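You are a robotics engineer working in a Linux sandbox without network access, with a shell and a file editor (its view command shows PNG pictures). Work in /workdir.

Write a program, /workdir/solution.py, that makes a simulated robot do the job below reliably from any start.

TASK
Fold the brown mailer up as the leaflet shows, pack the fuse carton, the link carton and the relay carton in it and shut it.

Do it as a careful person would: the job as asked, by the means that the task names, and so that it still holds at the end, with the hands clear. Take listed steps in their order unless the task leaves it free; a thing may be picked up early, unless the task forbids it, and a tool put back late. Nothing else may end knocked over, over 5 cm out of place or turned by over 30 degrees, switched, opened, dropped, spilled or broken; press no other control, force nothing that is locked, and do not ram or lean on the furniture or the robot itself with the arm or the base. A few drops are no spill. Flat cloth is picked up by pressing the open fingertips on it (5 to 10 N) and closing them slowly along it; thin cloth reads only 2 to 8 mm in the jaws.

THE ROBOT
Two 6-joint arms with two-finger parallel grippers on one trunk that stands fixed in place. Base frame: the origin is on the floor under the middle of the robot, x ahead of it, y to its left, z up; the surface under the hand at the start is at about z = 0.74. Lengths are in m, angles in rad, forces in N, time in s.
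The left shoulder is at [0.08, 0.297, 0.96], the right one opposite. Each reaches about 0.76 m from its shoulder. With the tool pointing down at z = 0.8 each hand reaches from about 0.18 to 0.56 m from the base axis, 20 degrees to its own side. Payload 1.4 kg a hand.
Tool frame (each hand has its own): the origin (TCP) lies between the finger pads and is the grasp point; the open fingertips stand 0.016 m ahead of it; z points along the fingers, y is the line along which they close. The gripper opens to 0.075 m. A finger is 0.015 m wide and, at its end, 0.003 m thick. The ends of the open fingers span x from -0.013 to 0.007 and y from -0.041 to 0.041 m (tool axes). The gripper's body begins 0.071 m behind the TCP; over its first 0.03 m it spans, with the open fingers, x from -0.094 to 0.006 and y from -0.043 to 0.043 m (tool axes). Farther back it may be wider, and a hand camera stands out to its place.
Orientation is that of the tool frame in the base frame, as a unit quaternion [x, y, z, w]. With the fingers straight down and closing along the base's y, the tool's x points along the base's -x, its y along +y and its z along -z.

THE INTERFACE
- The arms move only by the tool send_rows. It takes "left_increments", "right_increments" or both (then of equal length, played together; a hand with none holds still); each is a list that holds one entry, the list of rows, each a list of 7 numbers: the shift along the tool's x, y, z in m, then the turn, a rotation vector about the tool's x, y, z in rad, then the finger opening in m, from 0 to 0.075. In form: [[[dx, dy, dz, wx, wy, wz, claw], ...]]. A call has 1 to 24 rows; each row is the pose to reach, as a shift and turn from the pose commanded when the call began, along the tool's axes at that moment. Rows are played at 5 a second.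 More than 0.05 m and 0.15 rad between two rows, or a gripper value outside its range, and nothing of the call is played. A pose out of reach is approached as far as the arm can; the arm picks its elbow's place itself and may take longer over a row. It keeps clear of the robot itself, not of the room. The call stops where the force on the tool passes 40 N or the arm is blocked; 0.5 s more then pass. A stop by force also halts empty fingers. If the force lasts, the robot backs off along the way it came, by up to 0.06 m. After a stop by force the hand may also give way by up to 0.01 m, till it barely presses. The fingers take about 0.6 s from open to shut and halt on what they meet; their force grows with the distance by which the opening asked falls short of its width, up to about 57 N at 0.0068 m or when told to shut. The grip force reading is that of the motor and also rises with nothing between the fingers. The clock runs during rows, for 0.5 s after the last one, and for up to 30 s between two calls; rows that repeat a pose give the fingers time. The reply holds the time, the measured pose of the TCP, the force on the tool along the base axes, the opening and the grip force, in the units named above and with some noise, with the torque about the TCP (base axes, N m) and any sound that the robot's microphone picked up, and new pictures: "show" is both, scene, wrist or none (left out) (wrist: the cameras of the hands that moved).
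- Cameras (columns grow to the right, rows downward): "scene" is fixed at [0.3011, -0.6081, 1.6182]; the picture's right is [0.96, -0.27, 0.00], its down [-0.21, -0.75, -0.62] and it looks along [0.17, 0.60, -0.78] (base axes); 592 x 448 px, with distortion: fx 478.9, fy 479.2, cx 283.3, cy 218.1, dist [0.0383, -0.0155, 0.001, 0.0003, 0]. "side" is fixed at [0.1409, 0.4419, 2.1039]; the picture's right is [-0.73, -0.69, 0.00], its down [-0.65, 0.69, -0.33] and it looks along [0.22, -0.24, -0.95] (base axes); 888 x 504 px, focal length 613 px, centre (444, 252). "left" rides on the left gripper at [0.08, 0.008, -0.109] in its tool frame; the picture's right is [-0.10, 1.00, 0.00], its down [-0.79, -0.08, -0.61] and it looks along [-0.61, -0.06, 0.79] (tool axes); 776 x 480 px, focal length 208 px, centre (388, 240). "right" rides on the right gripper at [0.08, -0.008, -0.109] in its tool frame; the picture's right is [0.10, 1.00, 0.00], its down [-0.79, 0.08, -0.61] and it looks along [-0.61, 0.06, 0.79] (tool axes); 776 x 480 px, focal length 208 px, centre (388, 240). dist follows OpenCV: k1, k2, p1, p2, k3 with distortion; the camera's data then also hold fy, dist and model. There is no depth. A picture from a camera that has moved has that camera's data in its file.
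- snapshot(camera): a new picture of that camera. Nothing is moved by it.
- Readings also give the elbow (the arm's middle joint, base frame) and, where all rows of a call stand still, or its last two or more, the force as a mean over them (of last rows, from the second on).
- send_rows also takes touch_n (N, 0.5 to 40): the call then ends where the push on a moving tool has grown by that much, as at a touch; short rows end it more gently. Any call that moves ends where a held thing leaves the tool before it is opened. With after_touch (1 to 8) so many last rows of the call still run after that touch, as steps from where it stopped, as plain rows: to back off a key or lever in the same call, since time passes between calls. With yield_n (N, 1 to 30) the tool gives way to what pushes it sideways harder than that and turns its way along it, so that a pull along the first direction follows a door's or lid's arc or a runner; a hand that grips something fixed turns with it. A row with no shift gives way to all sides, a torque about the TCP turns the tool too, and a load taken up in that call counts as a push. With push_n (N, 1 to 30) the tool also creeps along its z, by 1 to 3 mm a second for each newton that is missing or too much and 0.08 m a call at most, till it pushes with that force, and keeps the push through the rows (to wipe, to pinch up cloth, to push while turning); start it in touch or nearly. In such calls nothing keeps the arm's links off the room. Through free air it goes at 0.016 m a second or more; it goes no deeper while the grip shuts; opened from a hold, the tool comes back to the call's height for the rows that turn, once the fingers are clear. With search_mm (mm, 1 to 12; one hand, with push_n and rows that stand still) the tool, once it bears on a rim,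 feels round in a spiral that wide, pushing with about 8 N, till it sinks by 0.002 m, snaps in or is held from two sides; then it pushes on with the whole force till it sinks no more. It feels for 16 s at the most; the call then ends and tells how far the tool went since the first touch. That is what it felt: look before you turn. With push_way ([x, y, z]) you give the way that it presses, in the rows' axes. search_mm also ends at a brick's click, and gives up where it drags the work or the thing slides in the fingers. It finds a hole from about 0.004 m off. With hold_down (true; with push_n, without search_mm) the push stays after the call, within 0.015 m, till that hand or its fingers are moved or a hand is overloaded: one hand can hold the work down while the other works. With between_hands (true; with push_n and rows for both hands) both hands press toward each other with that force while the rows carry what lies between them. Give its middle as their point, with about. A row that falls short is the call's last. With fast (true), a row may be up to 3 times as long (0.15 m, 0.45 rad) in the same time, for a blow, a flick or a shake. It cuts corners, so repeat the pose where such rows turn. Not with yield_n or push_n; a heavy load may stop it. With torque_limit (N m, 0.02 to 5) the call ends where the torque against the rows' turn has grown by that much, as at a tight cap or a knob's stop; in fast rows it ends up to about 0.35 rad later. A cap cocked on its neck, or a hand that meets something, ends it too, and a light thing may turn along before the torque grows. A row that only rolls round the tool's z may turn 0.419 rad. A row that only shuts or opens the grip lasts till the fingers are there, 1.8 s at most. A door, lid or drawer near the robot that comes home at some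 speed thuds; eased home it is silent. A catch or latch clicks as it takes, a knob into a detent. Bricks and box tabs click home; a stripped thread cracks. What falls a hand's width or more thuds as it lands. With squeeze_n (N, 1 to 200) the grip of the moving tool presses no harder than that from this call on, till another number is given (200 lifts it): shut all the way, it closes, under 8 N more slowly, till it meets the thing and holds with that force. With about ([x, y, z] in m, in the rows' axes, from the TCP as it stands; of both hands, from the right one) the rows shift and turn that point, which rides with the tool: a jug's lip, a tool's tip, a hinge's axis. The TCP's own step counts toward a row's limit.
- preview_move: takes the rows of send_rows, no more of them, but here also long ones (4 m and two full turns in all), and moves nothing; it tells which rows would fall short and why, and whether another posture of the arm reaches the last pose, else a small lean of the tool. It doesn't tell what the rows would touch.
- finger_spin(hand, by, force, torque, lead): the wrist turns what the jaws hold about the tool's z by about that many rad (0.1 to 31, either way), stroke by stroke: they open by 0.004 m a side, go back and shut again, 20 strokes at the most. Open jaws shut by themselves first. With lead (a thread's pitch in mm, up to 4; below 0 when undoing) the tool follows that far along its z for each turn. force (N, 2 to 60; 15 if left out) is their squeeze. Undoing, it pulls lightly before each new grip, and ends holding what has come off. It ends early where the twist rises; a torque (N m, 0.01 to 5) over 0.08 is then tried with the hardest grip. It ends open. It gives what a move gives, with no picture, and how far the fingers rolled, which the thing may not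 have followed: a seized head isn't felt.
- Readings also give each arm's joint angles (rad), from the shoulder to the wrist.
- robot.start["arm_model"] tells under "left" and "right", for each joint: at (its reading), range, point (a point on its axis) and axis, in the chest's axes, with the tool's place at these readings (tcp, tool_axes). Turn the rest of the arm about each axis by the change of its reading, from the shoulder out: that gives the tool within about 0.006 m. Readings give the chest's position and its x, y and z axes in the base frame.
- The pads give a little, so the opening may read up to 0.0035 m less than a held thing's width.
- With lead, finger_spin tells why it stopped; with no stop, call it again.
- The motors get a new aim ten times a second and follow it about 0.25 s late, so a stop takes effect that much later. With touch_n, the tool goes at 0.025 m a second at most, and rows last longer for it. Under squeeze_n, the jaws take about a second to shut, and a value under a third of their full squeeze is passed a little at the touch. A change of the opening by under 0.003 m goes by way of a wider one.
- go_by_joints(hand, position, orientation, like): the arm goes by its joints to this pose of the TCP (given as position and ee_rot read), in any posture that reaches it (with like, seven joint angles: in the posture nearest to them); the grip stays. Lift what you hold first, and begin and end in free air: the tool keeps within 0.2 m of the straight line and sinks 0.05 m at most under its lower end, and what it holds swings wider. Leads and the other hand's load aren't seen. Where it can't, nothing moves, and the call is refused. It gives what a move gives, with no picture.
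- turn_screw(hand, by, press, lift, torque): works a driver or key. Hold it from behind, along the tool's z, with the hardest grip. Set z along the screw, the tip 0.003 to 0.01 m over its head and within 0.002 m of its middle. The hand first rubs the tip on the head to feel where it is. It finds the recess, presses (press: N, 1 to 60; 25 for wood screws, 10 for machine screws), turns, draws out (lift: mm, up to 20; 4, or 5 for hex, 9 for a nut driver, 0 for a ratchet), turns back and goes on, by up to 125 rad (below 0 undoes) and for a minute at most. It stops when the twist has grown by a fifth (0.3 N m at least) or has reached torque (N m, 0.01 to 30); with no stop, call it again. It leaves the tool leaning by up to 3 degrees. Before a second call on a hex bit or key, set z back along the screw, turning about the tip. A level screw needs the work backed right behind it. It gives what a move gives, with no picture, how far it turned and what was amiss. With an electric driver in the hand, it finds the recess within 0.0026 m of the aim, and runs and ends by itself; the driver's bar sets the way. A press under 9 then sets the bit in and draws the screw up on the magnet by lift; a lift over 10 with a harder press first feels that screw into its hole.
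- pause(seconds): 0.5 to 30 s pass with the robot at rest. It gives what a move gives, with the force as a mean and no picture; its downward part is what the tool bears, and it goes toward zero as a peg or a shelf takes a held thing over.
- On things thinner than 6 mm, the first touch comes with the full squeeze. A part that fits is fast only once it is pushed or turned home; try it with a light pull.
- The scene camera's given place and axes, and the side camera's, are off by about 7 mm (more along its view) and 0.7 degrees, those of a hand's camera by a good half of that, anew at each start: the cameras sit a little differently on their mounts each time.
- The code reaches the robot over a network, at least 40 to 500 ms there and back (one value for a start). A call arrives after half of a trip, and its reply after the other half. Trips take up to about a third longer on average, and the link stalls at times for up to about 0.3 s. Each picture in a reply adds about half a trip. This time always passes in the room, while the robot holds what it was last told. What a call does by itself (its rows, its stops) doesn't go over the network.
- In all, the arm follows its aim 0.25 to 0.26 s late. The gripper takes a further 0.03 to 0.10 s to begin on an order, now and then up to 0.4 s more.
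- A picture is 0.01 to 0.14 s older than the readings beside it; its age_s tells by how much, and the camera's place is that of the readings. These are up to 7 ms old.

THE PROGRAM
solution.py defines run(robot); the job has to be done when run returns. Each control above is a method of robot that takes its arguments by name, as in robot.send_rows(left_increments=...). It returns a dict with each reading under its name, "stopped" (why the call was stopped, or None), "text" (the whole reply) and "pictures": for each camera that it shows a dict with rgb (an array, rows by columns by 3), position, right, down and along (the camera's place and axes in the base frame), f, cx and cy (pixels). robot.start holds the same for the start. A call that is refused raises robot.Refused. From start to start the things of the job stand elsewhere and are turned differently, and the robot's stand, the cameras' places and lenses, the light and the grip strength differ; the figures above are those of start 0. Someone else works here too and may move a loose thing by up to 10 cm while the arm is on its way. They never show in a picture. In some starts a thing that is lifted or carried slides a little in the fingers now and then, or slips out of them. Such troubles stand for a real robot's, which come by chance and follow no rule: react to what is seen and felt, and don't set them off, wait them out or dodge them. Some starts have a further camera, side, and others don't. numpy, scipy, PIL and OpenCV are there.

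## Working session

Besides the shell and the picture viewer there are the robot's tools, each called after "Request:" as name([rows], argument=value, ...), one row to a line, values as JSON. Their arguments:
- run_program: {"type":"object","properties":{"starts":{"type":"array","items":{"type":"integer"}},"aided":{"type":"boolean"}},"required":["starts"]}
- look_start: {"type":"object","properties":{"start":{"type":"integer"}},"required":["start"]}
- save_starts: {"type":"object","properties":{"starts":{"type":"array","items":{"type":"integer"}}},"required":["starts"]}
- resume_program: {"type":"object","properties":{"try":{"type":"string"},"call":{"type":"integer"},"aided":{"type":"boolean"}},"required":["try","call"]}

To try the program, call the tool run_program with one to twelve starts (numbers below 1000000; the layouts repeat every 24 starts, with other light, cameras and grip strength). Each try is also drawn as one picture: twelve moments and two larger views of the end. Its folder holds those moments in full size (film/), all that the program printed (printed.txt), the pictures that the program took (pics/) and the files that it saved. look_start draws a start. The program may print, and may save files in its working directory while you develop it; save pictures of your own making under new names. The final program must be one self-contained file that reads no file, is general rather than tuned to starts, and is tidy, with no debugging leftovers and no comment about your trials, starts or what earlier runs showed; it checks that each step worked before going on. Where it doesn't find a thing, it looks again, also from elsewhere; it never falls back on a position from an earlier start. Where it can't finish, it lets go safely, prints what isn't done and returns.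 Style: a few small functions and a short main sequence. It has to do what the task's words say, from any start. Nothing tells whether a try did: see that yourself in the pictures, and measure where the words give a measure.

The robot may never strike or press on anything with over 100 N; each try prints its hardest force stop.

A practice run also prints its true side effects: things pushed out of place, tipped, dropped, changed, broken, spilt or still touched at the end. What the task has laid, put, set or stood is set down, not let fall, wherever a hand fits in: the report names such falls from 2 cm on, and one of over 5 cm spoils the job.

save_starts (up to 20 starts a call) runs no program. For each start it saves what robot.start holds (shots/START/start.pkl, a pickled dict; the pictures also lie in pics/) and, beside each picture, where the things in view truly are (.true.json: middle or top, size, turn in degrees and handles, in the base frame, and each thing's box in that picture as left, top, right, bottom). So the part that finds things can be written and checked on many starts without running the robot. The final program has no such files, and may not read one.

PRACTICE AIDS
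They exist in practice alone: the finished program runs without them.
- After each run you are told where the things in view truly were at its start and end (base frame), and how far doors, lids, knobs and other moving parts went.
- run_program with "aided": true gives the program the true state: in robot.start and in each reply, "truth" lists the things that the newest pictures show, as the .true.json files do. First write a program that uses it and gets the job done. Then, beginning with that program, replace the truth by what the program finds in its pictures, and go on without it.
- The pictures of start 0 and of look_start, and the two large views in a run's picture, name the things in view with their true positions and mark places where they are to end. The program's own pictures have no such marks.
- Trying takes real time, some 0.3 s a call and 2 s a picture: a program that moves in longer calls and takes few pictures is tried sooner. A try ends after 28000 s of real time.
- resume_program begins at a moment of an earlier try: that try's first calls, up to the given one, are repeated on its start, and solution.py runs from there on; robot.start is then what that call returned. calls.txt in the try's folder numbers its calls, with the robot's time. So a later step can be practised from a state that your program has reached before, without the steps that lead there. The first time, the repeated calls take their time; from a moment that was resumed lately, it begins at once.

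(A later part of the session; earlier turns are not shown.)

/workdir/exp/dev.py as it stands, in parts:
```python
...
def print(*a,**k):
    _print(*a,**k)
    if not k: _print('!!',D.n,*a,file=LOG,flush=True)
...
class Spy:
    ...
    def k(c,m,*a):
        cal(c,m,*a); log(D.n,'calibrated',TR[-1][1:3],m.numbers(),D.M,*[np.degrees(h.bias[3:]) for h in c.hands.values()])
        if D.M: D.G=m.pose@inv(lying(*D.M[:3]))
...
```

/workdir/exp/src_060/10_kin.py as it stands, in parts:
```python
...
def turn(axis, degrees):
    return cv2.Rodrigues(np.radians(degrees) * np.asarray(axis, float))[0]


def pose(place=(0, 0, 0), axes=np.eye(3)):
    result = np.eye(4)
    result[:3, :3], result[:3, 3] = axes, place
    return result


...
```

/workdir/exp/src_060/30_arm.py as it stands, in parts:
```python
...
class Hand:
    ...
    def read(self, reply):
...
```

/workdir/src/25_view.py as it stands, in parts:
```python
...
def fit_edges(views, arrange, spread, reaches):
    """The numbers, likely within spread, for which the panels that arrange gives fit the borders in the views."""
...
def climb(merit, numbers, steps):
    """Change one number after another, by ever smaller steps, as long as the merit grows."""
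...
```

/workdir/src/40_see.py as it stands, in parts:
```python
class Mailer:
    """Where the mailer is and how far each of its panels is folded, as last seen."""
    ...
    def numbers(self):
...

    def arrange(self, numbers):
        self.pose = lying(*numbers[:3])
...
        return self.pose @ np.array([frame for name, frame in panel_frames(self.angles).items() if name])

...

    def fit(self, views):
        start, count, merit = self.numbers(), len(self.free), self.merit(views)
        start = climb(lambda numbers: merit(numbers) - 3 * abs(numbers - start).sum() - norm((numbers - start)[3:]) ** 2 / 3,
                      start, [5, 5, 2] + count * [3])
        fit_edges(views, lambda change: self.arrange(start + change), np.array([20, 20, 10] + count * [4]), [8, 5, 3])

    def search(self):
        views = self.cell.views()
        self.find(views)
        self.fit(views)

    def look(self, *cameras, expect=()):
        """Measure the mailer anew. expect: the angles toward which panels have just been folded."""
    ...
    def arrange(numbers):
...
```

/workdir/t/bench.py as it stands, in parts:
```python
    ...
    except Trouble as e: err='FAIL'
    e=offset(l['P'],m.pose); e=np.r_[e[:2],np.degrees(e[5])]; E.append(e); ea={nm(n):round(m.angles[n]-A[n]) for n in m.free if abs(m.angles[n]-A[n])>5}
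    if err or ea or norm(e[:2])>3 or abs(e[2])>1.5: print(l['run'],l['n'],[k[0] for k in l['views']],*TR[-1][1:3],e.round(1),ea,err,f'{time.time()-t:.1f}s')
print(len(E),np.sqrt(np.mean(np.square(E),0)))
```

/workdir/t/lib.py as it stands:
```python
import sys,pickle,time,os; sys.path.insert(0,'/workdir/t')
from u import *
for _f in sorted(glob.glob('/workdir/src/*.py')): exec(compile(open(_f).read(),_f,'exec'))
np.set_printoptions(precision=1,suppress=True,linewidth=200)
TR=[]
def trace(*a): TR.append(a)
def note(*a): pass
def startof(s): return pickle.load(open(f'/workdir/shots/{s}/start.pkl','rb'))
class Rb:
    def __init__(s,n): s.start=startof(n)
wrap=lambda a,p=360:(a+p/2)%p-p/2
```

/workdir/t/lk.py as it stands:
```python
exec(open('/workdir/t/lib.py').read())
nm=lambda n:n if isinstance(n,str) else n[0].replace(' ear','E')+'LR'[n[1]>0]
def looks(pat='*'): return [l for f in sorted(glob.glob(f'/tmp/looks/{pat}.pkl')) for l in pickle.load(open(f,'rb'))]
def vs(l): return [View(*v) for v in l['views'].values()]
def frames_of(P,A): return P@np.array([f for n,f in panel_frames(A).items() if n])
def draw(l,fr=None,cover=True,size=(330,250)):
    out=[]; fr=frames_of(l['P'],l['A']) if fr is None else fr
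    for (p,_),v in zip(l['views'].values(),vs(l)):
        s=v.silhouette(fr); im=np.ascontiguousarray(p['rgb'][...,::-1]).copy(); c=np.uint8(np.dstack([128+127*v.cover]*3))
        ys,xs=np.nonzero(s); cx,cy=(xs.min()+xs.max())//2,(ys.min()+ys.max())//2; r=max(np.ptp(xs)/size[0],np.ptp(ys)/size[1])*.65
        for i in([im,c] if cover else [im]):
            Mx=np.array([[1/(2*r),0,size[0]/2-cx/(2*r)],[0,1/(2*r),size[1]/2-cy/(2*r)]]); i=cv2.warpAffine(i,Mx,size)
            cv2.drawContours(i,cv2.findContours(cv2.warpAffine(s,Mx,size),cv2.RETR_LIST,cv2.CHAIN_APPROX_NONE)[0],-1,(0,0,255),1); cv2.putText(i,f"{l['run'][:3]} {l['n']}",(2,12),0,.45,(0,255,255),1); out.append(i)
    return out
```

```bash
cd /workdir && python3 - <<'E'
f='src/40_see.py'
s=open(f).read()
a=s.index('    def fit(self'); b=s.index('    def search')
s=s[:a]+'''    def fit(self, views):
        def likely(numbers):
            return merit(numbers) - 3 * abs(numbers - start).sum() - norm((numbers - start)[3:]) ** 2 / 3

        count, merit = len(self.free), self.merit(views)
        start = best = self.numbers()
        for steps in [1, 1, 0.4], [5, 5, 2]:
            best = climb(likely, best, steps + count * [2])
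        fit_edges(views, lambda change: self.arrange(best + change), np.array([20, 20, 10] + count * [4]), [8, 5, 3])

'''+s[b:]
open(f,'w').write(s)
E
sed -i 's/if abs(m.angles\[n\]-A\[n\])>5}/if abs(m.angles[n]-A[n])>(14 if n=="tuck" else 8)}/; s/norm(e\[:2\])>3 or/norm(e[:2])>4 or/' t/bench.py; for s in 0 1 2 3; do SEED=$s python3 t/bench.py '*'; done;  BIG=30 python3 t/bench.py '*'; BIG=100 python3 t/bench.py '*' | tail -25
```

```text
054_start22 585 ['s', 'l', 'r'] 903 0.58 [-1.9  0.   0.1] {'lid': 8}  0.1s
055_start22 627 ['s', 'l'] 564 0.46 [ 0.1 -0.5  0.1] {'lid': -11}  0.1s
73 [1.3 0.9 0.4]
054_start22 585 ['s', 'l', 'r'] 928 0.57 [-2.1  0.1  0.1] {'lid': 8}  0.1s
055_start22 627 ['s', 'l'] 567 0.5 [ 0.1 -0.4  0.1] {'lid': -11}  0.1s
73 [1.2 0.9 0.4]
054_start22 585 ['s', 'l', 'r'] 916 0.57 [-2.   0.1  0.2] {'lid': 8}  0.1s
055_start22 627 ['s', 'l'] 568 0.5 [ 0.1 -0.4  0.1] {'lid': -11}  0.1s
058_start22 665 ['s', 'l', 'r'] 783 0.89 [ 1.4 -2.8 -1.5] {}  0.1s
73 [1.2 0.9 0.4]
054_start22 585 ['s', 'l', 'r'] 901 0.59 [-2.   0.   0.1] {'lid': 8}  0.1s
055_start22 589 ['s', 'r'] 482 0.39 [0.5 0.2 0.9] {'tuck': 16}  0.1s
055_start22 627 ['s', 'l'] 564 0.5 [ 0.1 -0.4  0.1] {'lid': -11}  0.1s
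73 [1.2 0.9 0.4]
054_start22 585 ['s', 'l', 'r'] 929 0.58 [-2.   0.1  0.2] {'lid': 8}  0.2s
055_start22 627 ['s', 'l'] 565 0.46 [ 0.1 -0.5  0. ] {'lid': -11}  0.2s
73 [1.3 0.8 0.4]
050_start22 213 ['s', 'l'] 136 1.6 [  1.8  39.2 -12.2] {'front': -11, 'tuck': 74} FAIL 0.2s
050_start22 252 ['s', 'l'] 296 0.68 [  1.7 -11.9   0.4] {'front': 12, 'back': -9}  0.3s
050_start22 266 ['s', 'r'] 281 0.58 [-0.4 -1.   0.2] {'front': 9}  0.3s
050_start22 291 ['s', 'r'] 101 2.05 [ 62.5   1.8 -34.8] {'tuck': 40} FAIL 0.2s
050_start22 297 ['s', 'r'] 75 1.29 [-18.  -53.4 -16.7] {'front': 9} FAIL 0.2s
051_start22 347 ['s', 'r'] 306 1.13 [  0.1  37.2 -11.7] {'front': -22, 'back': 11}  0.2s
053_start22 347 ['s', 'r'] 55 1.71 [ 63.6 -50.5  -7.4] {'back': -17, 'tuck': 28} FAIL 0.2s
053_start22 378 ['s', 'l'] 366 0.97 [ 1.  -3.5  0.9] {'lid': 10, 'tuck': -30}  0.3s
053_start22 456 ['s', 'r'] 112 1.46 [ 5.5  5.3 21.5] {'lid': 9} FAIL 0.2s
053_start22 507 ['s', 'r'] 705 1.24 [-0.4  2.4  1.1] {} FAIL 0.3s
053_start22 523 ['s', 'r'] 105 1.34 [  5.9 -11.    6.4] {'lid': -8} FAIL 0.1s
053_start22 554 ['s', 'l'] 74 2.34 [-11.7  22.4  58.4] {'lid': 19} FAIL 0.3s
054_start22 585 ['s', 'l', 'r'] 929 0.58 [-2.   0.1  0.2] {'lid': 8}  0.4s
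055_start22 596 ['s', 'r'] 217 0.29 [ -1.3 -10.4   0.9] {}  0.3s
055_start22 627 ['s', 'l'] 563 0.46 [ 0.1 -0.5  0.1] {'lid': -11}  0.3s
73 [10.9 11.3  8.9]
```

```bash
cd /workdir && cat > t/bench2.py <<'E'
exec(open('/workdir/t/lk.py').read())
L={(l['run'][:3],l['n']):l for l in looks('0[56]*22')}; rng=np.random.default_rng(0)
print([k for k in L if k[0] in('051','052')])
side=lambda s:{(n,s):90 for n in('outer','rim','inner')}
C=[('050',(266,276),{('back ear',1):88}),('050',(281,291),{('front ear',1):88}),('050',(304,314),{('back ear',-1):88}),('050',(319,329),{('front ear',-1):88}),
('050',(150,161,177),{'front':30}),('050',(198,209,225),{'tuck':30}),('050',(145,194),{'front':83}),('050',(194,248),{'back':79,'tuck':-7}),
('053',(507,517),{('wing',1):98}),('053',(530,540),{('wing',-1):98}),('055',(589,),{('wing',1):98}),('055',(613,),{('wing',-1):98}),('053',(544,554),{'tuck':58}),('055',(617,627),{'tuck':58}),
('054',(585,),{'lid':90,'tuck':89}),('058',(665,),{'lid':90,'tuck':89}),('060',(655,),{'lid':90,'tuck':89}),('053',(333,347,374),side(-1)),('053',(385,411),side(1)),('050',(363,),side(-1)),('052',[k[1] for k in L if k[0]=='052'][-1:],side(-1))]
for run,ns,ex in C:
  for n in ns:
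    l=L[run,n]; A=l['A']; V=vs(l); res=[]
    for _ in range(3):
        m=Mailer(type('C',(),{'views':lambda *a:V})); m.pose=l['P']@pose([*rng.normal(0,3,2),0],turn(Z,rng.normal(0,1.5)))
        m.locked=[s for s in(1,-1) if A.get(('outer',s),0)>80 and A.get(('rim',s),0)+A.get(('inner',s),0)>160]
        m.angles.update({k:v+rng.normal(0,3) for k,v in A.items() if abs(v)>8 or k=='lid' and m.locked}); m.angles.update({k:58 if k=='tuck' and 'lid' in ex else 0 for k in ex})
        try: m.look(expect=ex); res.append([round(m.angles[k]) for k in ex])
        except Trouble: res.append('FAIL')
    print(run,n,nm(list(ex)[0]),[round(A[k]) for k in ex],res)
E
python3 t/bench2.py
```

```text
[('051', 333), ('051', 347), ('052', 333), ('052', 347), ('052', 367)]
050 266 backER [-1] [[0], [0], [0]]
050 276 backER [87] [[88], [88], [88]]
050 281 frontER [-1] [[88], [88], [88]]
050 291 frontER [94] [[88], [88], [88]]
050 304 backEL [-1] [[2], [1], [1]]
050 314 backEL [86] [[88], [88], [88]]
050 319 frontEL [-1] [[88], [88], [88]]
050 329 frontEL [91] [[88], [88], [88]]
050 150 front [0] [[-1], [-1], [-1]]
050 161 front [11] [[13], [11], [12]]
050 177 front [23] [[24], [23], [24]]
050 198 tuck [0] [[-2], [-1], [-1]]
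050 209 tuck [16] [[15], [16], [15]]
050 225 tuck [26] [[26], [26], [26]]
050 145 front [0] [[1], [1], [1]]
050 194 front [83] [[83], [83], [83]]
050 194 back [0, 0] [[1, -1], [1, -1], [1, -1]]
050 248 back [76, -6] [[77, -6], [76, -3], [77, -5]]
053 507 wingR [0] [[-3], [3], [-2]]
053 517 wingR [84] [[82], [83], [95]]
053 530 wingL [0] [[-2], [-3], [-4]]
053 540 wingL [81] [[25], [98], [26]]
055 589 wingR [100] [[102], [100], [103]]
055 613 wingL [101] [[16], [98], [98]]
053 544 tuck [1] [[0], [58], [0]]
053 554 tuck [57] [[55], [26], [26]]
055 617 tuck [38] [[35], [27], [36]]
055 627 tuck [60] [[29], [30], [31]]
054 585 lid [3, 60] [[0, 60], [3, 59], [3, 59]]
058 665 lid [54, 47] [[52, 48], [59, 44], [52, 48]]
060 655 lid [91, 89] [[84, 86], [83, 87], [81, 89]]
053 333 outerL [0, 0, 0] [[1, -1, -2], [1, 0, -2], [1, -1, -1]]
053 347 outerL [90, 47, 56] [[86, 89, 90], [86, 89, 90], [86, 89, 90]]
053 374 outerL [90, 76, 104] [[87, 90, 90], [87, 89, 90], [88, 90, 90]]
053 385 outerR [0, 0, 0] [[0, 0, 0], [0, 0, 0], [0, 0, 0]]
053 411 outerR [90, 81, 98] [[91, 90, 90], [91, 90, 90], [91, 90, 90]]
050 363 outerL [89, 33, 113] [[83, 89, 90], [83, 89, 90], [77, 75, 75]]
052 367 outerL [51, 38, 65] [[56, 57, 60], [56, 57, 59], [56, 57, 60]]
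```

```bash
cd /workdir && ls && wc -l src/* && cat src/10_kin.py src/20_model.py src/25_view.py
```

```text
__pycache__
b.sh
exp
f.sh
log.txt
pics
runs
shots
solution.py
src
start0
t
v
  102 src/10_kin.py
   47 src/20_model.py
  123 src/25_view.py
  157 src/30_arm.py
  116 src/40_see.py
  393 src/50_fold.py
   82 src/60_pack.py
   66 src/70_shut.py
   47 src/90_main.py
 1133 total
import re
from collections import namedtuple
from functools import partial
from itertools import product

import cv2
import numpy as np
from numpy.linalg import inv, norm
from scipy.ndimage import map_coordinates
from scipy.optimize import least_squares
from scipy.spatial.transform import Rotation

TABLE = 740.0
X, Y, Z = np.eye(3)
WRIST = np.array([-44, 0, -166])


def turn(axis, degrees):
    return cv2.Rodrigues(np.radians(degrees) * np.asarray(axis, float))[0]


def pose(place=(0, 0, 0), axes=np.eye(3)):
    result = np.eye(4)
    result[:3, :3], result[:3, 3] = axes, place
    return result


def lying(x, y, heading):
    return pose([x, y, TABLE], turn(Z, heading))


def heading_of(frame):
    return np.degrees(np.arctan2(frame[1, 0], frame[0, 0]))


def hinge(point, axis, degrees):
    axes = turn(axis, degrees)
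    return pose(point - axes @ point, axes)


def carry(frame, points):
    return np.asarray(points, float) @ frame[:3, :3].T + frame[:3, 3]


def nudge(six):
    return pose(six[:3], cv2.Rodrigues(np.asarray(six[3:], float))[0])


def offset(start, end):
    """Shift and rotation vector from one pose to another, in the axes of the first."""
    step = np.linalg.inv(start) @ end
    return np.r_[step[:3, 3], Rotation.from_matrix(step[:3, :3]).as_rotvec()]


class Chain:
    """Kinematics of one arm."""

    def __init__(self, model, chest):
        self.used = [i for i, (low, high) in enumerate(model["range"]) if high > low]
        self.home = np.array(model["at"])[self.used]
        self.limits = np.array(model["range"])[self.used] + [0.01, -0.01]
        self.points = 1000 * (np.array(model["point"])[self.used] + chest)
        axes = np.array(model["axis"])[self.used]
        self.axes = axes / np.linalg.norm(axes, axis=1)[:, None]
        self.tool = pose(1000 * (np.array(model["tcp"]) + chest),
                         Rotation.from_matrix(np.transpose(model["tool_axes"])).as_matrix())

    def links(self, joints):
        frame, frames = np.eye(4), []
        for point, axis, angle in zip(self.points, self.axes, np.degrees(joints - self.home)):
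            frame = frame @ hinge(point, axis, angle)
            frames.append(frame)
        return np.array(frames)

    def forward(self, joints):
        """The tool's pose and its Jacobian."""
        frames = self.links(joints)
        tool = frames[-1] @ self.tool
        axes = np.einsum("nij,nj->ni", frames[:, :3, :3], self.axes)
        points = np.einsum("nij,nj->ni", frames[:, :3, :3], self.points) + frames[:, :3, 3]
        return tool, np.c_[np.cross(axes, tool[:3, 3] - points), axes].T

    def guess(self, goal):
        """The start posture, swung round toward a pose."""
        now, then = [np.arctan2(*(carry(p, WRIST) - self.points[0])[1::-1]) for p in (self.tool, goal)]
        return np.r_[self.home[0] + self.axes[0, 2] * (then - now), self.home[1:5], 0]

    def inverse(self, goal, joints, bend=lambda joints: joints):
        """Joint angles for a pose of the tool, or None where it is out of reach."""
        for _ in range(40):
            tool, jacobian = self.forward(bend(joints))
            miss = (offset(tool, goal).reshape(2, 3) @ tool[:3, :3].T).ravel()
            if np.abs(miss[:3]).max() < 0.02 and np.abs(miss[3:]).max() < 2e-4:
                return joints
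            step = np.linalg.lstsq(jacobian, miss, rcond=1e-7)[0]
            joints = np.clip(joints + step * min(1, 0.4 / np.abs(step).max()), *self.limits.T)
        return None


def pointing(heading, tilt, roll=0):
    """Tool axes: the fingers lean from straight down by tilt toward heading, then roll."""
    return turn(Z, heading) @ turn(Y, 180 - tilt) @ turn(Z, -roll)


# The blank as it lies flat, in mm: x to the right, y toward the lid, z up from the table.
CARD = 3.0
MIDDLE = np.array([0, 45, CARD])


def both_halves(half):
    return half + [(-x, y) for x, y in half[::-1]]


def blank_panels():
    """name: (parent, point on the crease, axis of the crease, outline)"""
    ear = [(100, 62), (151, 62), (154.5, 66), (154.5, 104), (130, 117.5), (100, 120)]
    panels = {
        "floor": (None, (0, 0), X, both_halves([(103.4, -59), (103.4, 59)])),
        "front": ("floor", (0, -59), -X, both_halves(
            [(4, -112), (8, -115), (10, -121.7), (100, -121.7), (100, -59)])),
        "back": ("floor", (0, 59), X, both_halves([(100, 59), (100, 121.8)])),
        "lid": ("back", (0, 121.8), X, both_halves([(92, 121.8), (92, 236.2)])),
        "tuck": ("lid", (0, 236.2), X, both_halves(
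            [(87.3, 236.2), (87.3, 271), (84.4, 282), (76, 290.4), (65, 293.3)])),
    }
    for side in (1, -1):
        for name, parent, crease, outline in [
            ("front ear", "front", 100, [(x, -y) for x, y in ear[::-1]]),
            ("back ear", "back", 100, ear),
            ("outer", "floor", 103.4, [(103.4, -60), (166.4, -60), (166.4, 60), (103.4, 60)]),
            ("rim", ("outer", side), 166.4, [(166.4, -56), (173.2, -56), (173.2, 56), (166.4, 56)]),
            ("inner", ("rim", side), 173.2, [(173.2, -56), (233.5, -53), (233.5, 53), (173.2, 56)]),
            ("wing", "lid", 92, [(92, 124), (102, 126), (115, 133), (130, 148), (146, 172),
                                 (146, 211), (92, 229.5)]),
        ]:
            panels[name, side] = (parent, (side * crease, 0), -side * Y,
                                  [(side * x, y) for x, y in outline[::side]])
    return {name: (parent, np.r_[point, CARD / 2], axis, np.array(outline, float))
            for name, (parent, point, axis, outline) in panels.items()}


PANELS = blank_panels()


def panel_frames(angles):
    frames = {None: np.eye(4)}
    for name, (parent, point, axis, _) in PANELS.items():
        frames[name] = frames[parent] @ hinge(point, axis, angles.get(name, 0))
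    return frames


def edge_samples():
    """Points along the edges of all panels: the panel's number, the point, and the way the edge runs."""
    samples = []
    for number, (*_, outline) in enumerate(PANELS.values()):
        for start, way in zip(outline, np.roll(outline, -1, 0) - outline):
            count = max(1, int(norm(way) / 5))
            samples += [(number, [*(start + way * (i + 0.5) / count), 0], [*(way / norm(way)), 0]) for i in range(count)]
    return [np.array(column) for column in zip(*samples)]


EDGES = edge_samples()
SLABS = [np.array([(x, y, z) for x, y in outline for z in (0, CARD)]) for *_, outline in PANELS.values()]


def camera_pose(picture):
    axes = np.transpose([picture["right"], picture["down"], picture["along"]])
    return pose(1000 * np.array(picture["position"]), Rotation.from_matrix(axes).as_matrix())


class View:
    """A picture, its colours, and the pose of its camera."""

    def __init__(self, picture, eye):
        self.eye = eye
        self.focal = np.array([picture["f"], picture.get("fy", picture["f"])])
        self.centre = np.array([picture["cx"], picture["cy"]])
        self.distortion = np.array(picture.get("dist", np.zeros(5)), float)
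        rgb = cv2.GaussianBlur(np.float32(picture["rgb"]), (0, 0), 0.6)
        self.hsv = cv2.cvtColor(rgb, cv2.COLOR_RGB2HSV)
        self.tint = (rgb[..., 0] - rgb[..., 1]) / (rgb.sum(2) + 20)
        self.table = (self.tint < -0.06) & self.coloured(170, 25, 0.15) & (self.hsv[..., 2] > 45)
        self.card = (self.tint > 0.035) & self.coloured(31, 12, 0.22) | (self.hsv[..., 2] < 100) & self.coloured(52, 18, 0.27)
        self.cover = np.float32(self.card) - self.table

    def coloured(self, hue, spread, saturation):
        return (abs((self.hsv[..., 0] - hue + 180) % 360 - 180) < spread) & (self.hsv[..., 1] > saturation) & (self.hsv[..., 2] > 25)

    def project(self, points, frames=np.eye(4)):
        """Pixels of points that are given in one frame, or each in its own."""
        frames = inv(self.eye) @ frames
        points = np.einsum("...ij,...j->...i", frames[..., :3, :3], points) + frames[..., :3, 3]
        flat = points[..., :2] / np.maximum(points[..., 2:], 10)
        k1, k2, p1, p2, k3 = self.distortion
        square = np.minimum((flat ** 2).sum(-1, keepdims=True), 1.5)
        scale = 1 + square * (k1 + square * (k2 + square * k3)) + 2 * flat @ [[p2], [p1]]
        return self.centre + self.focal * (flat * scale + square * [p2, p1])

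    def ground(self, pixels, height=0):
        """Where the rays through pixels come down to a height over the table."""
        flat = cv2.undistortPoints(((pixels - self.centre) / self.focal).reshape(-1, 1, 2), np.eye(3), self.distortion)
        rays = np.c_[flat[:, 0], np.ones(len(flat))] @ self.eye[:3, :3].T
        return self.eye[:3, 3] + rays * (TABLE + height - self.eye[2, 3]) / np.minimum(rays[:, 2:], -0.01)

    def silhouette(self, frames):
        mask = np.zeros(self.tint.shape, np.uint8)
        counts = [len(slab) for slab in SLABS]
        pixels = np.int32(16 * self.project(np.concatenate(SLABS), np.repeat(frames, counts, 0)))
        for corners in np.split(pixels, np.cumsum(counts[:-1])):
            cv2.fillConvexPoly(mask, cv2.convexHull(corners), 1, shift=4)
        return mask

    def overlap(self, frames):
        """How much more card than table the picture shows where the panels would be."""
        mask = self.silhouette(frames)
        return cv2.mean(self.cover, mask)[0] * cv2.countNonZero(mask)

    def match(self, frames, reach):
        """Pair the panels' outline with nearby borders of card and table. Gives the misses as a function of frames."""
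        panel, points, along = [np.concatenate([column, column]) for column in EDGES]
        low, high, ahead = [self.project(points + shift, frames[panel]) for shift in (0, CARD * Z, along)]
        normal = (ahead - low)[:, ::-1] * np.repeat([[1, -1], [-1, 1]], len(panel) // 2, 0)
        normal /= norm(normal, axis=1, keepdims=True) + 1e-9
        points = points + np.outer(((high - low) * normal).sum(1) > 0, CARD * Z)
        pixels = self.project(points, frames[panel])
        free = map_coordinates(self.silhouette(frames), (pixels + 2.5 * normal).T[::-1], order=0, cval=1) == 0
        panel, points, pixels, normal = panel[free], points[free], pixels[free], normal[free]

        steps = np.arange(-reach - 2.5, reach + 2.6, 0.5)
        line, cover = [map_coordinates(image, (pixels + steps[:, None, None] * normal).T[::-1], order=1)
                       for image in (self.tint, self.cover)]
        drop = (line[:, 4:-6] - line[:, 6:-4]) * (cover[:, :-10] - cover[:, 10:] > 1.5)
        best, found = drop.argmax(1), drop.max(1) > 0.01
        ramp = np.take_along_axis(line, best[:, None] + np.arange(11), 1)[found]
        border = steps[best[found]] + (((ramp - ramp[:, -1:]) / (ramp[:, :1] - ramp[:, -1:])).clip(0, 1).sum(1) - 0.5) / 2
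        return lambda frames: ((self.project(points[found], frames[panel[found]]) - pixels[found]) * normal[found]).sum(1) - border


def fit_edges(views, arrange, spread, reaches):
    """The numbers, likely within spread, for which the panels that arrange gives fit the borders in the views."""
    numbers, unit = np.zeros(len(spread)), np.eye(len(spread))
    for reach in reaches:
        frames = arrange(numbers * spread)
        matches = [view.match(frames, reach) for view in views]

        def misses(numbers):
            frames = arrange(numbers * spread)
            return np.concatenate([match(frames) for match in matches])

        miss, change = misses(numbers), 0 * numbers
        slopes = np.array([misses(numbers + 1e-3 * way) - miss for way in unit]) / 1e-3
        for tolerance in np.geomspace(reach, reach / 5, 6):
            weighed = slopes * 0.2 / (1 + ((miss + change @ slopes) / tolerance) ** 2)
            change = -np.linalg.solve(weighed @ slopes.T + unit, weighed @ miss + numbers)
        numbers += change
    miss = misses(numbers)
    trace("fit", len(miss), np.median(abs(miss)).round(2), numbers.round(1) if len(numbers) == 18 else "")
    if len(miss) < 40 or np.median(abs(miss)) > 1.2:
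        raise Trouble("the mailer's outline is not found in the pictures")


def climb(merit, numbers, steps):
    """Change one number after another, by ever smaller steps, as long as the merit grows."""
    numbers, best = np.array(numbers, float), merit(numbers)
    for scale in (4, 2, 1):
        before = None
        while best != before:
            before = best
            for change in np.r_[np.diag(steps), -np.diag(steps)] * scale:
                if (value := merit(numbers + change)) > best:
                    numbers, best = numbers + change, value
    return numbers
```

```bash
cd /workdir && cat src/30_arm.py src/40_see.py
```

```text
HAND_WEIGHT_AT = np.array([-35, 0, -85])
SAG = np.array([0, 1, 3.2, 3.1, 13, 7.5]) * 1e-5  # rad for each mm of lever
STIFFNESS = np.array([260, 320, 270, 24, 16, 10])  # N m for each rad

NO_PUSH = np.zeros(6)

Step = namedtuple("Step", "pose gap push", defaults=(0, NO_PUSH))


def touch(place, axes, point, gap=0, force=0 * Z, acting=None):
    """The step that brings a point of the hand to a place, pushing there or at another point."""
    lever = axes @ (point if acting is None else acting)
    return Step(pose(place - axes @ point, axes), gap, np.r_[force, np.cross(lever, force)])


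def moved(frame, step):
    return Step(frame @ step.pose, step.gap, (step.push.reshape(2, 3) @ frame[:3, :3].T).ravel())


class Trouble(Exception):
    """A step did not work."""


def require(condition, complaint):
    if not condition:
        raise Trouble(complaint)


class Hand:
    """One arm. Poses are true ones in mm; bias holds by how much its joints are misread."""

    def __init__(self, name, start):
        self.name, self.side = name, 1 if name == "right" else -1
        self.chain = Chain(start["arm_model"][name], np.array(start["chest position"]))
        self.bias, self.base = np.zeros(6), np.eye(4)
        self.gap = 1000 * start[name + "_finger_gap"]
        self.read(start)
        self.plan, self.push = self.joints, NO_PUSH
        self.mount = inv(self.chain.forward(self.joints)[0]) @ camera_pose(start["pictures"][name])

    def read(self, reply):
        joints = np.array(reply[self.name + "_joint angles"])[self.chain.used]
        told = pose(1000 * np.array(reply[self.name + "_position"]),
                    Rotation.from_quat(reply[self.name + "_ee_rot"]).as_matrix())
        exact = self.chain.inverse(told, joints)
        self.joints = joints if exact is None else exact
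        self.force = np.array(reply[self.name + "_ft_force"])
        self.opening = 1000 * reply[self.name + "_finger_gap"]

    def bend(self, joints):
        """The true joint angles: misread by a bias, and sagging under the hand's weight."""
        tool, jacobian = self.chain.forward(joints)
        lever = jacobian[2] + np.cross(jacobian[3:].T, tool[:3, :3] @ HAND_WEIGHT_AT)[:, 2]
        return joints + self.bias - SAG * lever

    def true(self, joints):
        return self.base @ self.chain.forward(self.bend(joints))[0]

    @property
    def at(self):
        return self.true(self.joints)

    @property
    def step(self):
        return Step(self.true(self.plan), self.gap, self.push)

    def solve(self, goal, near):
        joints = self.chain.inverse(np.linalg.inv(self.base) @ goal, near, self.bend)
        if joints is None:
            raise Trouble(f"the {self.name} hand cannot reach {goal[:3, 3].round()} {goal[:3,2].round(2)}")
        return joints

    def reaches(self, *steps):
        return all(self.chain.inverse(inv(self.base) @ step.pose, self.chain.guess(step.pose), self.bend) is not None
                   for step in steps)

    def order(self, joints, push):
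        """The pose to command so that the soft joints press with this force."""
        torques = self.chain.forward(joints)[1].T @ push / 1000
        return self.chain.forward(np.clip(joints + torques / STIFFNESS, *self.chain.limits.T))[0]

    def rows(self, path, counts):
        rows, joints = [], self.plan
        for last, step, count in zip(path, path[1:], counts):
            for share in np.arange(1, count + 1) / count:
                joints = self.solve(last.pose @ nudge(share * offset(last.pose, step.pose)), joints)
                rows.append((joints, step.gap, last.push + share * (step.push - last.push)))
        return rows

    def increments(self, rows):
        start = self.order(self.plan, self.push)
        return [(np.r_[offset(start, self.order(joints, push)), gap] / [1e3, 1e3, 1e3, 1, 1, 1, 1e3]).tolist()
                for joints, gap, push in rows]


def row_count(last, step, speed, times=1):
    way = offset(last.pose, step.pose)
    return 1 + int(times * max(norm(way[:3]) / (0.2 * speed), norm(way[3:]) / 0.12,
                               norm((step.push - last.push)[:3]) / 6))


class Cell:
    def __init__(self, robot):
        self.robot, self.reply, self.clicks = robot, robot.start, 0
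        self.left, self.right = Hand("left", robot.start), Hand("right", robot.start)
        self.hands = {-1: self.left, 1: self.right}
        self.scene = camera_pose(robot.start["pictures"]["scene"])

    def take(self, reply):
        self.reply = reply
        self.clicks += "click" in reply["text"]
        for hand in self.hands.values():
            hand.read(reply)

    def pause(self, seconds):
        self.take(self.robot.pause(seconds=seconds))

    def views(self, *cameras):
        self.pause(0.5)
        eyes = {"scene": self.scene, **{hand.name: hand.at @ hand.mount for hand in self.hands.values()}}
        return [View(self.robot.snapshot(camera=name)["pictures"][name], eyes[name]) for name in cameras or eyes]

    def move(self, paths, speed=100, settle=0, **options):
        """Take each hand through its steps on straight lines, the hands keeping pace with each other."""
        paths = {hand: [hand.step, *steps] for hand, steps in paths.items()}
        counts = np.max([[row_count(*pair, speed) for pair in zip(path, path[1:])] for path in paths.values()], 0)
        rows = {hand: hand.rows(path, counts) for hand, path in paths.items()}
        self.play({hand: own + own[-1:] * settle for hand, own in rows.items()}, options)

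    def swing(self, steps, **options):
        """Take each hand to its step through free air, all joints turning evenly."""
        ways = {hand: hand.solve(step.pose, hand.chain.guess(step.pose)) - hand.plan for hand, step in steps.items()}
        count = max(row_count(Step(hand.true(hand.plan + way * i / 8)), Step(hand.true(hand.plan + way * (i + 1) / 8)), 200, 8)
                    for hand, way in ways.items() for i in range(8))
        self.play({hand: [(hand.plan + way * (i + 1) / count, steps[hand].gap, NO_PUSH) for i in range(count)]
                   for hand, way in ways.items()}, options)

    def play(self, rows, options):
        """Send rows, 24 at a time. A stop because card has slid out from between open fingers does no harm."""
        while any(rows.values()):
            self.take(self.robot.send_rows(
                **{hand.name + "_increments": [hand.increments(own[:24])] for hand, own in rows.items()}, **options))
            stop = self.reply["stopped"] or "out of reach" in self.reply["text"] and "out of reach"
            if not stop:
                for hand, own in rows.items():
                    hand.plan, hand.gap, hand.push = own[:24][-1]
                rows = {hand: own[24:] for hand, own in rows.items()}
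                continue
            count = max(map(len, rows.values()))
            rows = {hand: rows.get(hand, count * [(hand.plan, hand.gap, hand.push)]) for hand in self.hands.values()}
            for hand in rows:
                hand.plan, hand.push = hand.joints, NO_PUSH
            slid = re.search(r"row (\d+) \((\w+) hand\): the held thing left", stop)
            require(slid and rows[getattr(self, slid[2])][int(slid[1]) - 1][1] > 0, stop)
            rows = {hand: own[int(slid[1]) - 1:] for hand, own in rows.items()}


class Mailer:
    """Where the mailer is and how far each of its panels is folded, as last seen."""

    def __init__(self, cell):
        self.cell, self.pose, self.angles = cell, None, dict.fromkeys(PANELS, 0)
        self.free, self.locked, self.holder = [], [], None

    def numbers(self):
        return np.r_[self.pose[:2, 3], heading_of(self.pose), [self.angles[name] for name in self.free]]

    def arrange(self, numbers):
        self.pose = lying(*numbers[:3])
        self.angles.update(zip(self.free, numbers[3:]))
        return self.pose @ np.array([frame for name, frame in panel_frames(self.angles).items() if name])

    def merit(self, views):
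        def overlap(numbers):
            frames = self.arrange(numbers)
            return sum(view.overlap(frames) for view in views)
        return overlap

    def find(self, views):
        """Search the whole table for the flat blank."""
        borders = [view.card & (cv2.dilate(np.uint8(view.table), np.ones((7, 7))) > 0) for view in views]
        places = [place for view, border in zip(views, borders) if border.any()
                  for place in view.ground(np.argwhere(border)[::5, ::-1]) if norm(place[:2]) < 750]
        if not places:
            raise Trouble("no card is seen on the table")
        merit = self.merit(views)
        starts = [(*(np.median(places, 0) - turn(Z, heading) @ MIDDLE)[:2], heading) for heading in range(0, 360, 30)]
        self.arrange(max((climb(merit, start, [8, 8, 3]) for start in starts), key=merit))

    def fit(self, views):
        def likely(numbers):
            return merit(numbers) - 3 * abs(numbers - start).sum() - norm((numbers - start)[3:]) ** 2 / 3

        count, merit = len(self.free), self.merit(views)
        start = best = self.numbers()
        for steps in [1, 1, 0.4], [5, 5, 2]:
            best = climb(likely, best, steps + count * [2])
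        fit_edges(views, lambda change: self.arrange(best + change), np.array([20, 20, 10] + count * [4]), [8, 5, 3])

    def search(self):
        views = self.cell.views()
        self.find(views)
        self.fit(views)

    def look(self, *cameras, expect=()):
        """Measure the mailer anew. expect: the angles toward which panels have just been folded."""
        views, expect = self.cell.views(*cameras), dict(expect)
        loose = ["lid", "tuck"] if self.locked else ["front", "back", "tuck"]
        self.free = [name for name in PANELS if name in expect or name in loose and self.angles[name]]
        before, merit = self.numbers(), self.merit(views)
        self.angles.update(expect)
        way = self.numbers() - before
        self.arrange(before + way * max(np.linspace(0, 1, 7), key=lambda share: merit(before + share * way) + 150 * share))
        self.fit(views)


def calibrate(cell, mailer, scene, shots):
    """Learn from pictures of the flat blank how the arms are misread and how the cameras sit."""
    start, eye, mounts = mailer.numbers(), cell.scene, {hand: hand.mount for hand in cell.hands.values()}

    def arrange(numbers):
        cell.scene = scene.eye = eye @ nudge(numbers[3:9])
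        for (hand, mount), own in zip(mounts.items(), numbers[9:].reshape(2, 3, 6)):
            shoulder = pose(hand.chain.points[0])
            hand.bias, hand.mount, hand.base = own[0], mount @ nudge(own[1]), shoulder @ nudge(own[2]) @ inv(shoulder)
        for view, hand, joints in shots:
            view.eye = hand.true(joints) @ hand.mount
        return mailer.arrange(start + numbers[:3])

    arm = np.r_[0.01, 0.01, 0.01, 0.05, 0.03, 0.03, np.repeat([4, 0.007, 15, 0.02], 3)]
    fit_edges([scene] + [view for view, *_ in shots], arrange,
              np.r_[40, 40, 8, np.repeat([10, 0.012], 3), arm, arm], [40, 30, 20, 12, 6, 3, 3])


Carton = namedtuple("Carton", "name size colour place")
CARTONS = [Carton("fuse carton", (85, 34, 28), (358, 16, 0.5), (-48, 6)),
           Carton("link carton", (75, 40, 24), (50, 9, 0.58), (45, 6)),
           Carton("relay carton", (50, 36, 30), (218, 16, 0.5), (-3, 6))]
CORNERS = np.array([(x, y, z) for x in (-0.5, 0.5) for y in (-0.5, 0.5) for z in (0, 1)])
COMPASS = np.array([turn(Z, angle)[:2, 0] for angle in range(0, 360, 15)]).T


def spot_carton(view, carton):
    """The poses at which a carton would look like a patch of its colour in a view, each with its miss in mm."""
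    sides, label = view.coloured(*carton.colour), (view.cover == 0) & (view.hsv[..., 2] > 125)
    mask = cv2.morphologyEx(np.uint8(sides | label), cv2.MORPH_CLOSE, np.ones((5, 5)))
    patches = cv2.connectedComponents(cv2.morphologyEx(mask, cv2.MORPH_OPEN, np.ones((3, 3))))[1]
    found = []
    for patch in np.flatnonzero(np.bincount(patches[sides & (patches > 0)]) > 20):
        pixels = np.argwhere(patches == patch)[:, ::-1]
        extent, middle = (pixels @ COMPASS).max(0) + 0.5, view.ground(pixels.mean(0), carton.size[2] / 2)[0]
        if norm(middle[:2]) < 950 and middle[0] > 150:
            fit = min((least_squares(lambda numbers: (view.project(CORNERS * carton.size, lying(*numbers)) @ COMPASS).max(0) - extent,
                                     [*middle[:2], heading], max_nfev=15) for heading in (5, 65, 125)), key=lambda fit: fit.cost)
            miss = np.sqrt(np.mean(fit.fun ** 2))
            if miss < 0.8 + 0.04 * np.ptp(pixels, axis=0).mean():
                found.append(((miss + 0.5) * norm(middle - view.eye[:3, 3]) / view.focal[0], lying(*fit.x)))
    return found


def locate(views, carton):
    """The pose of a carton according to the view that shows it best, or None."""
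    return min([spot for view in views for spot in spot_carton(view, carton)], key=lambda spot: spot[0], default=(0, None))[1]


def shows(view, carton, frame):
    """Whether a view has a carton's colour where that carton should be."""
    mask = np.zeros(view.tint.shape, np.uint8)
    cv2.fillConvexPoly(mask, cv2.convexHull(np.int32(view.project(CORNERS * carton.size, frame))), 1)
    trace("shows", np.sum(view.coloured(*carton.colour) & (mask > 0)) / max(1, mask.sum()))
    return np.sum(view.coloured(*carton.colour) & (mask > 0)) > 0.1 * mask.sum()
```

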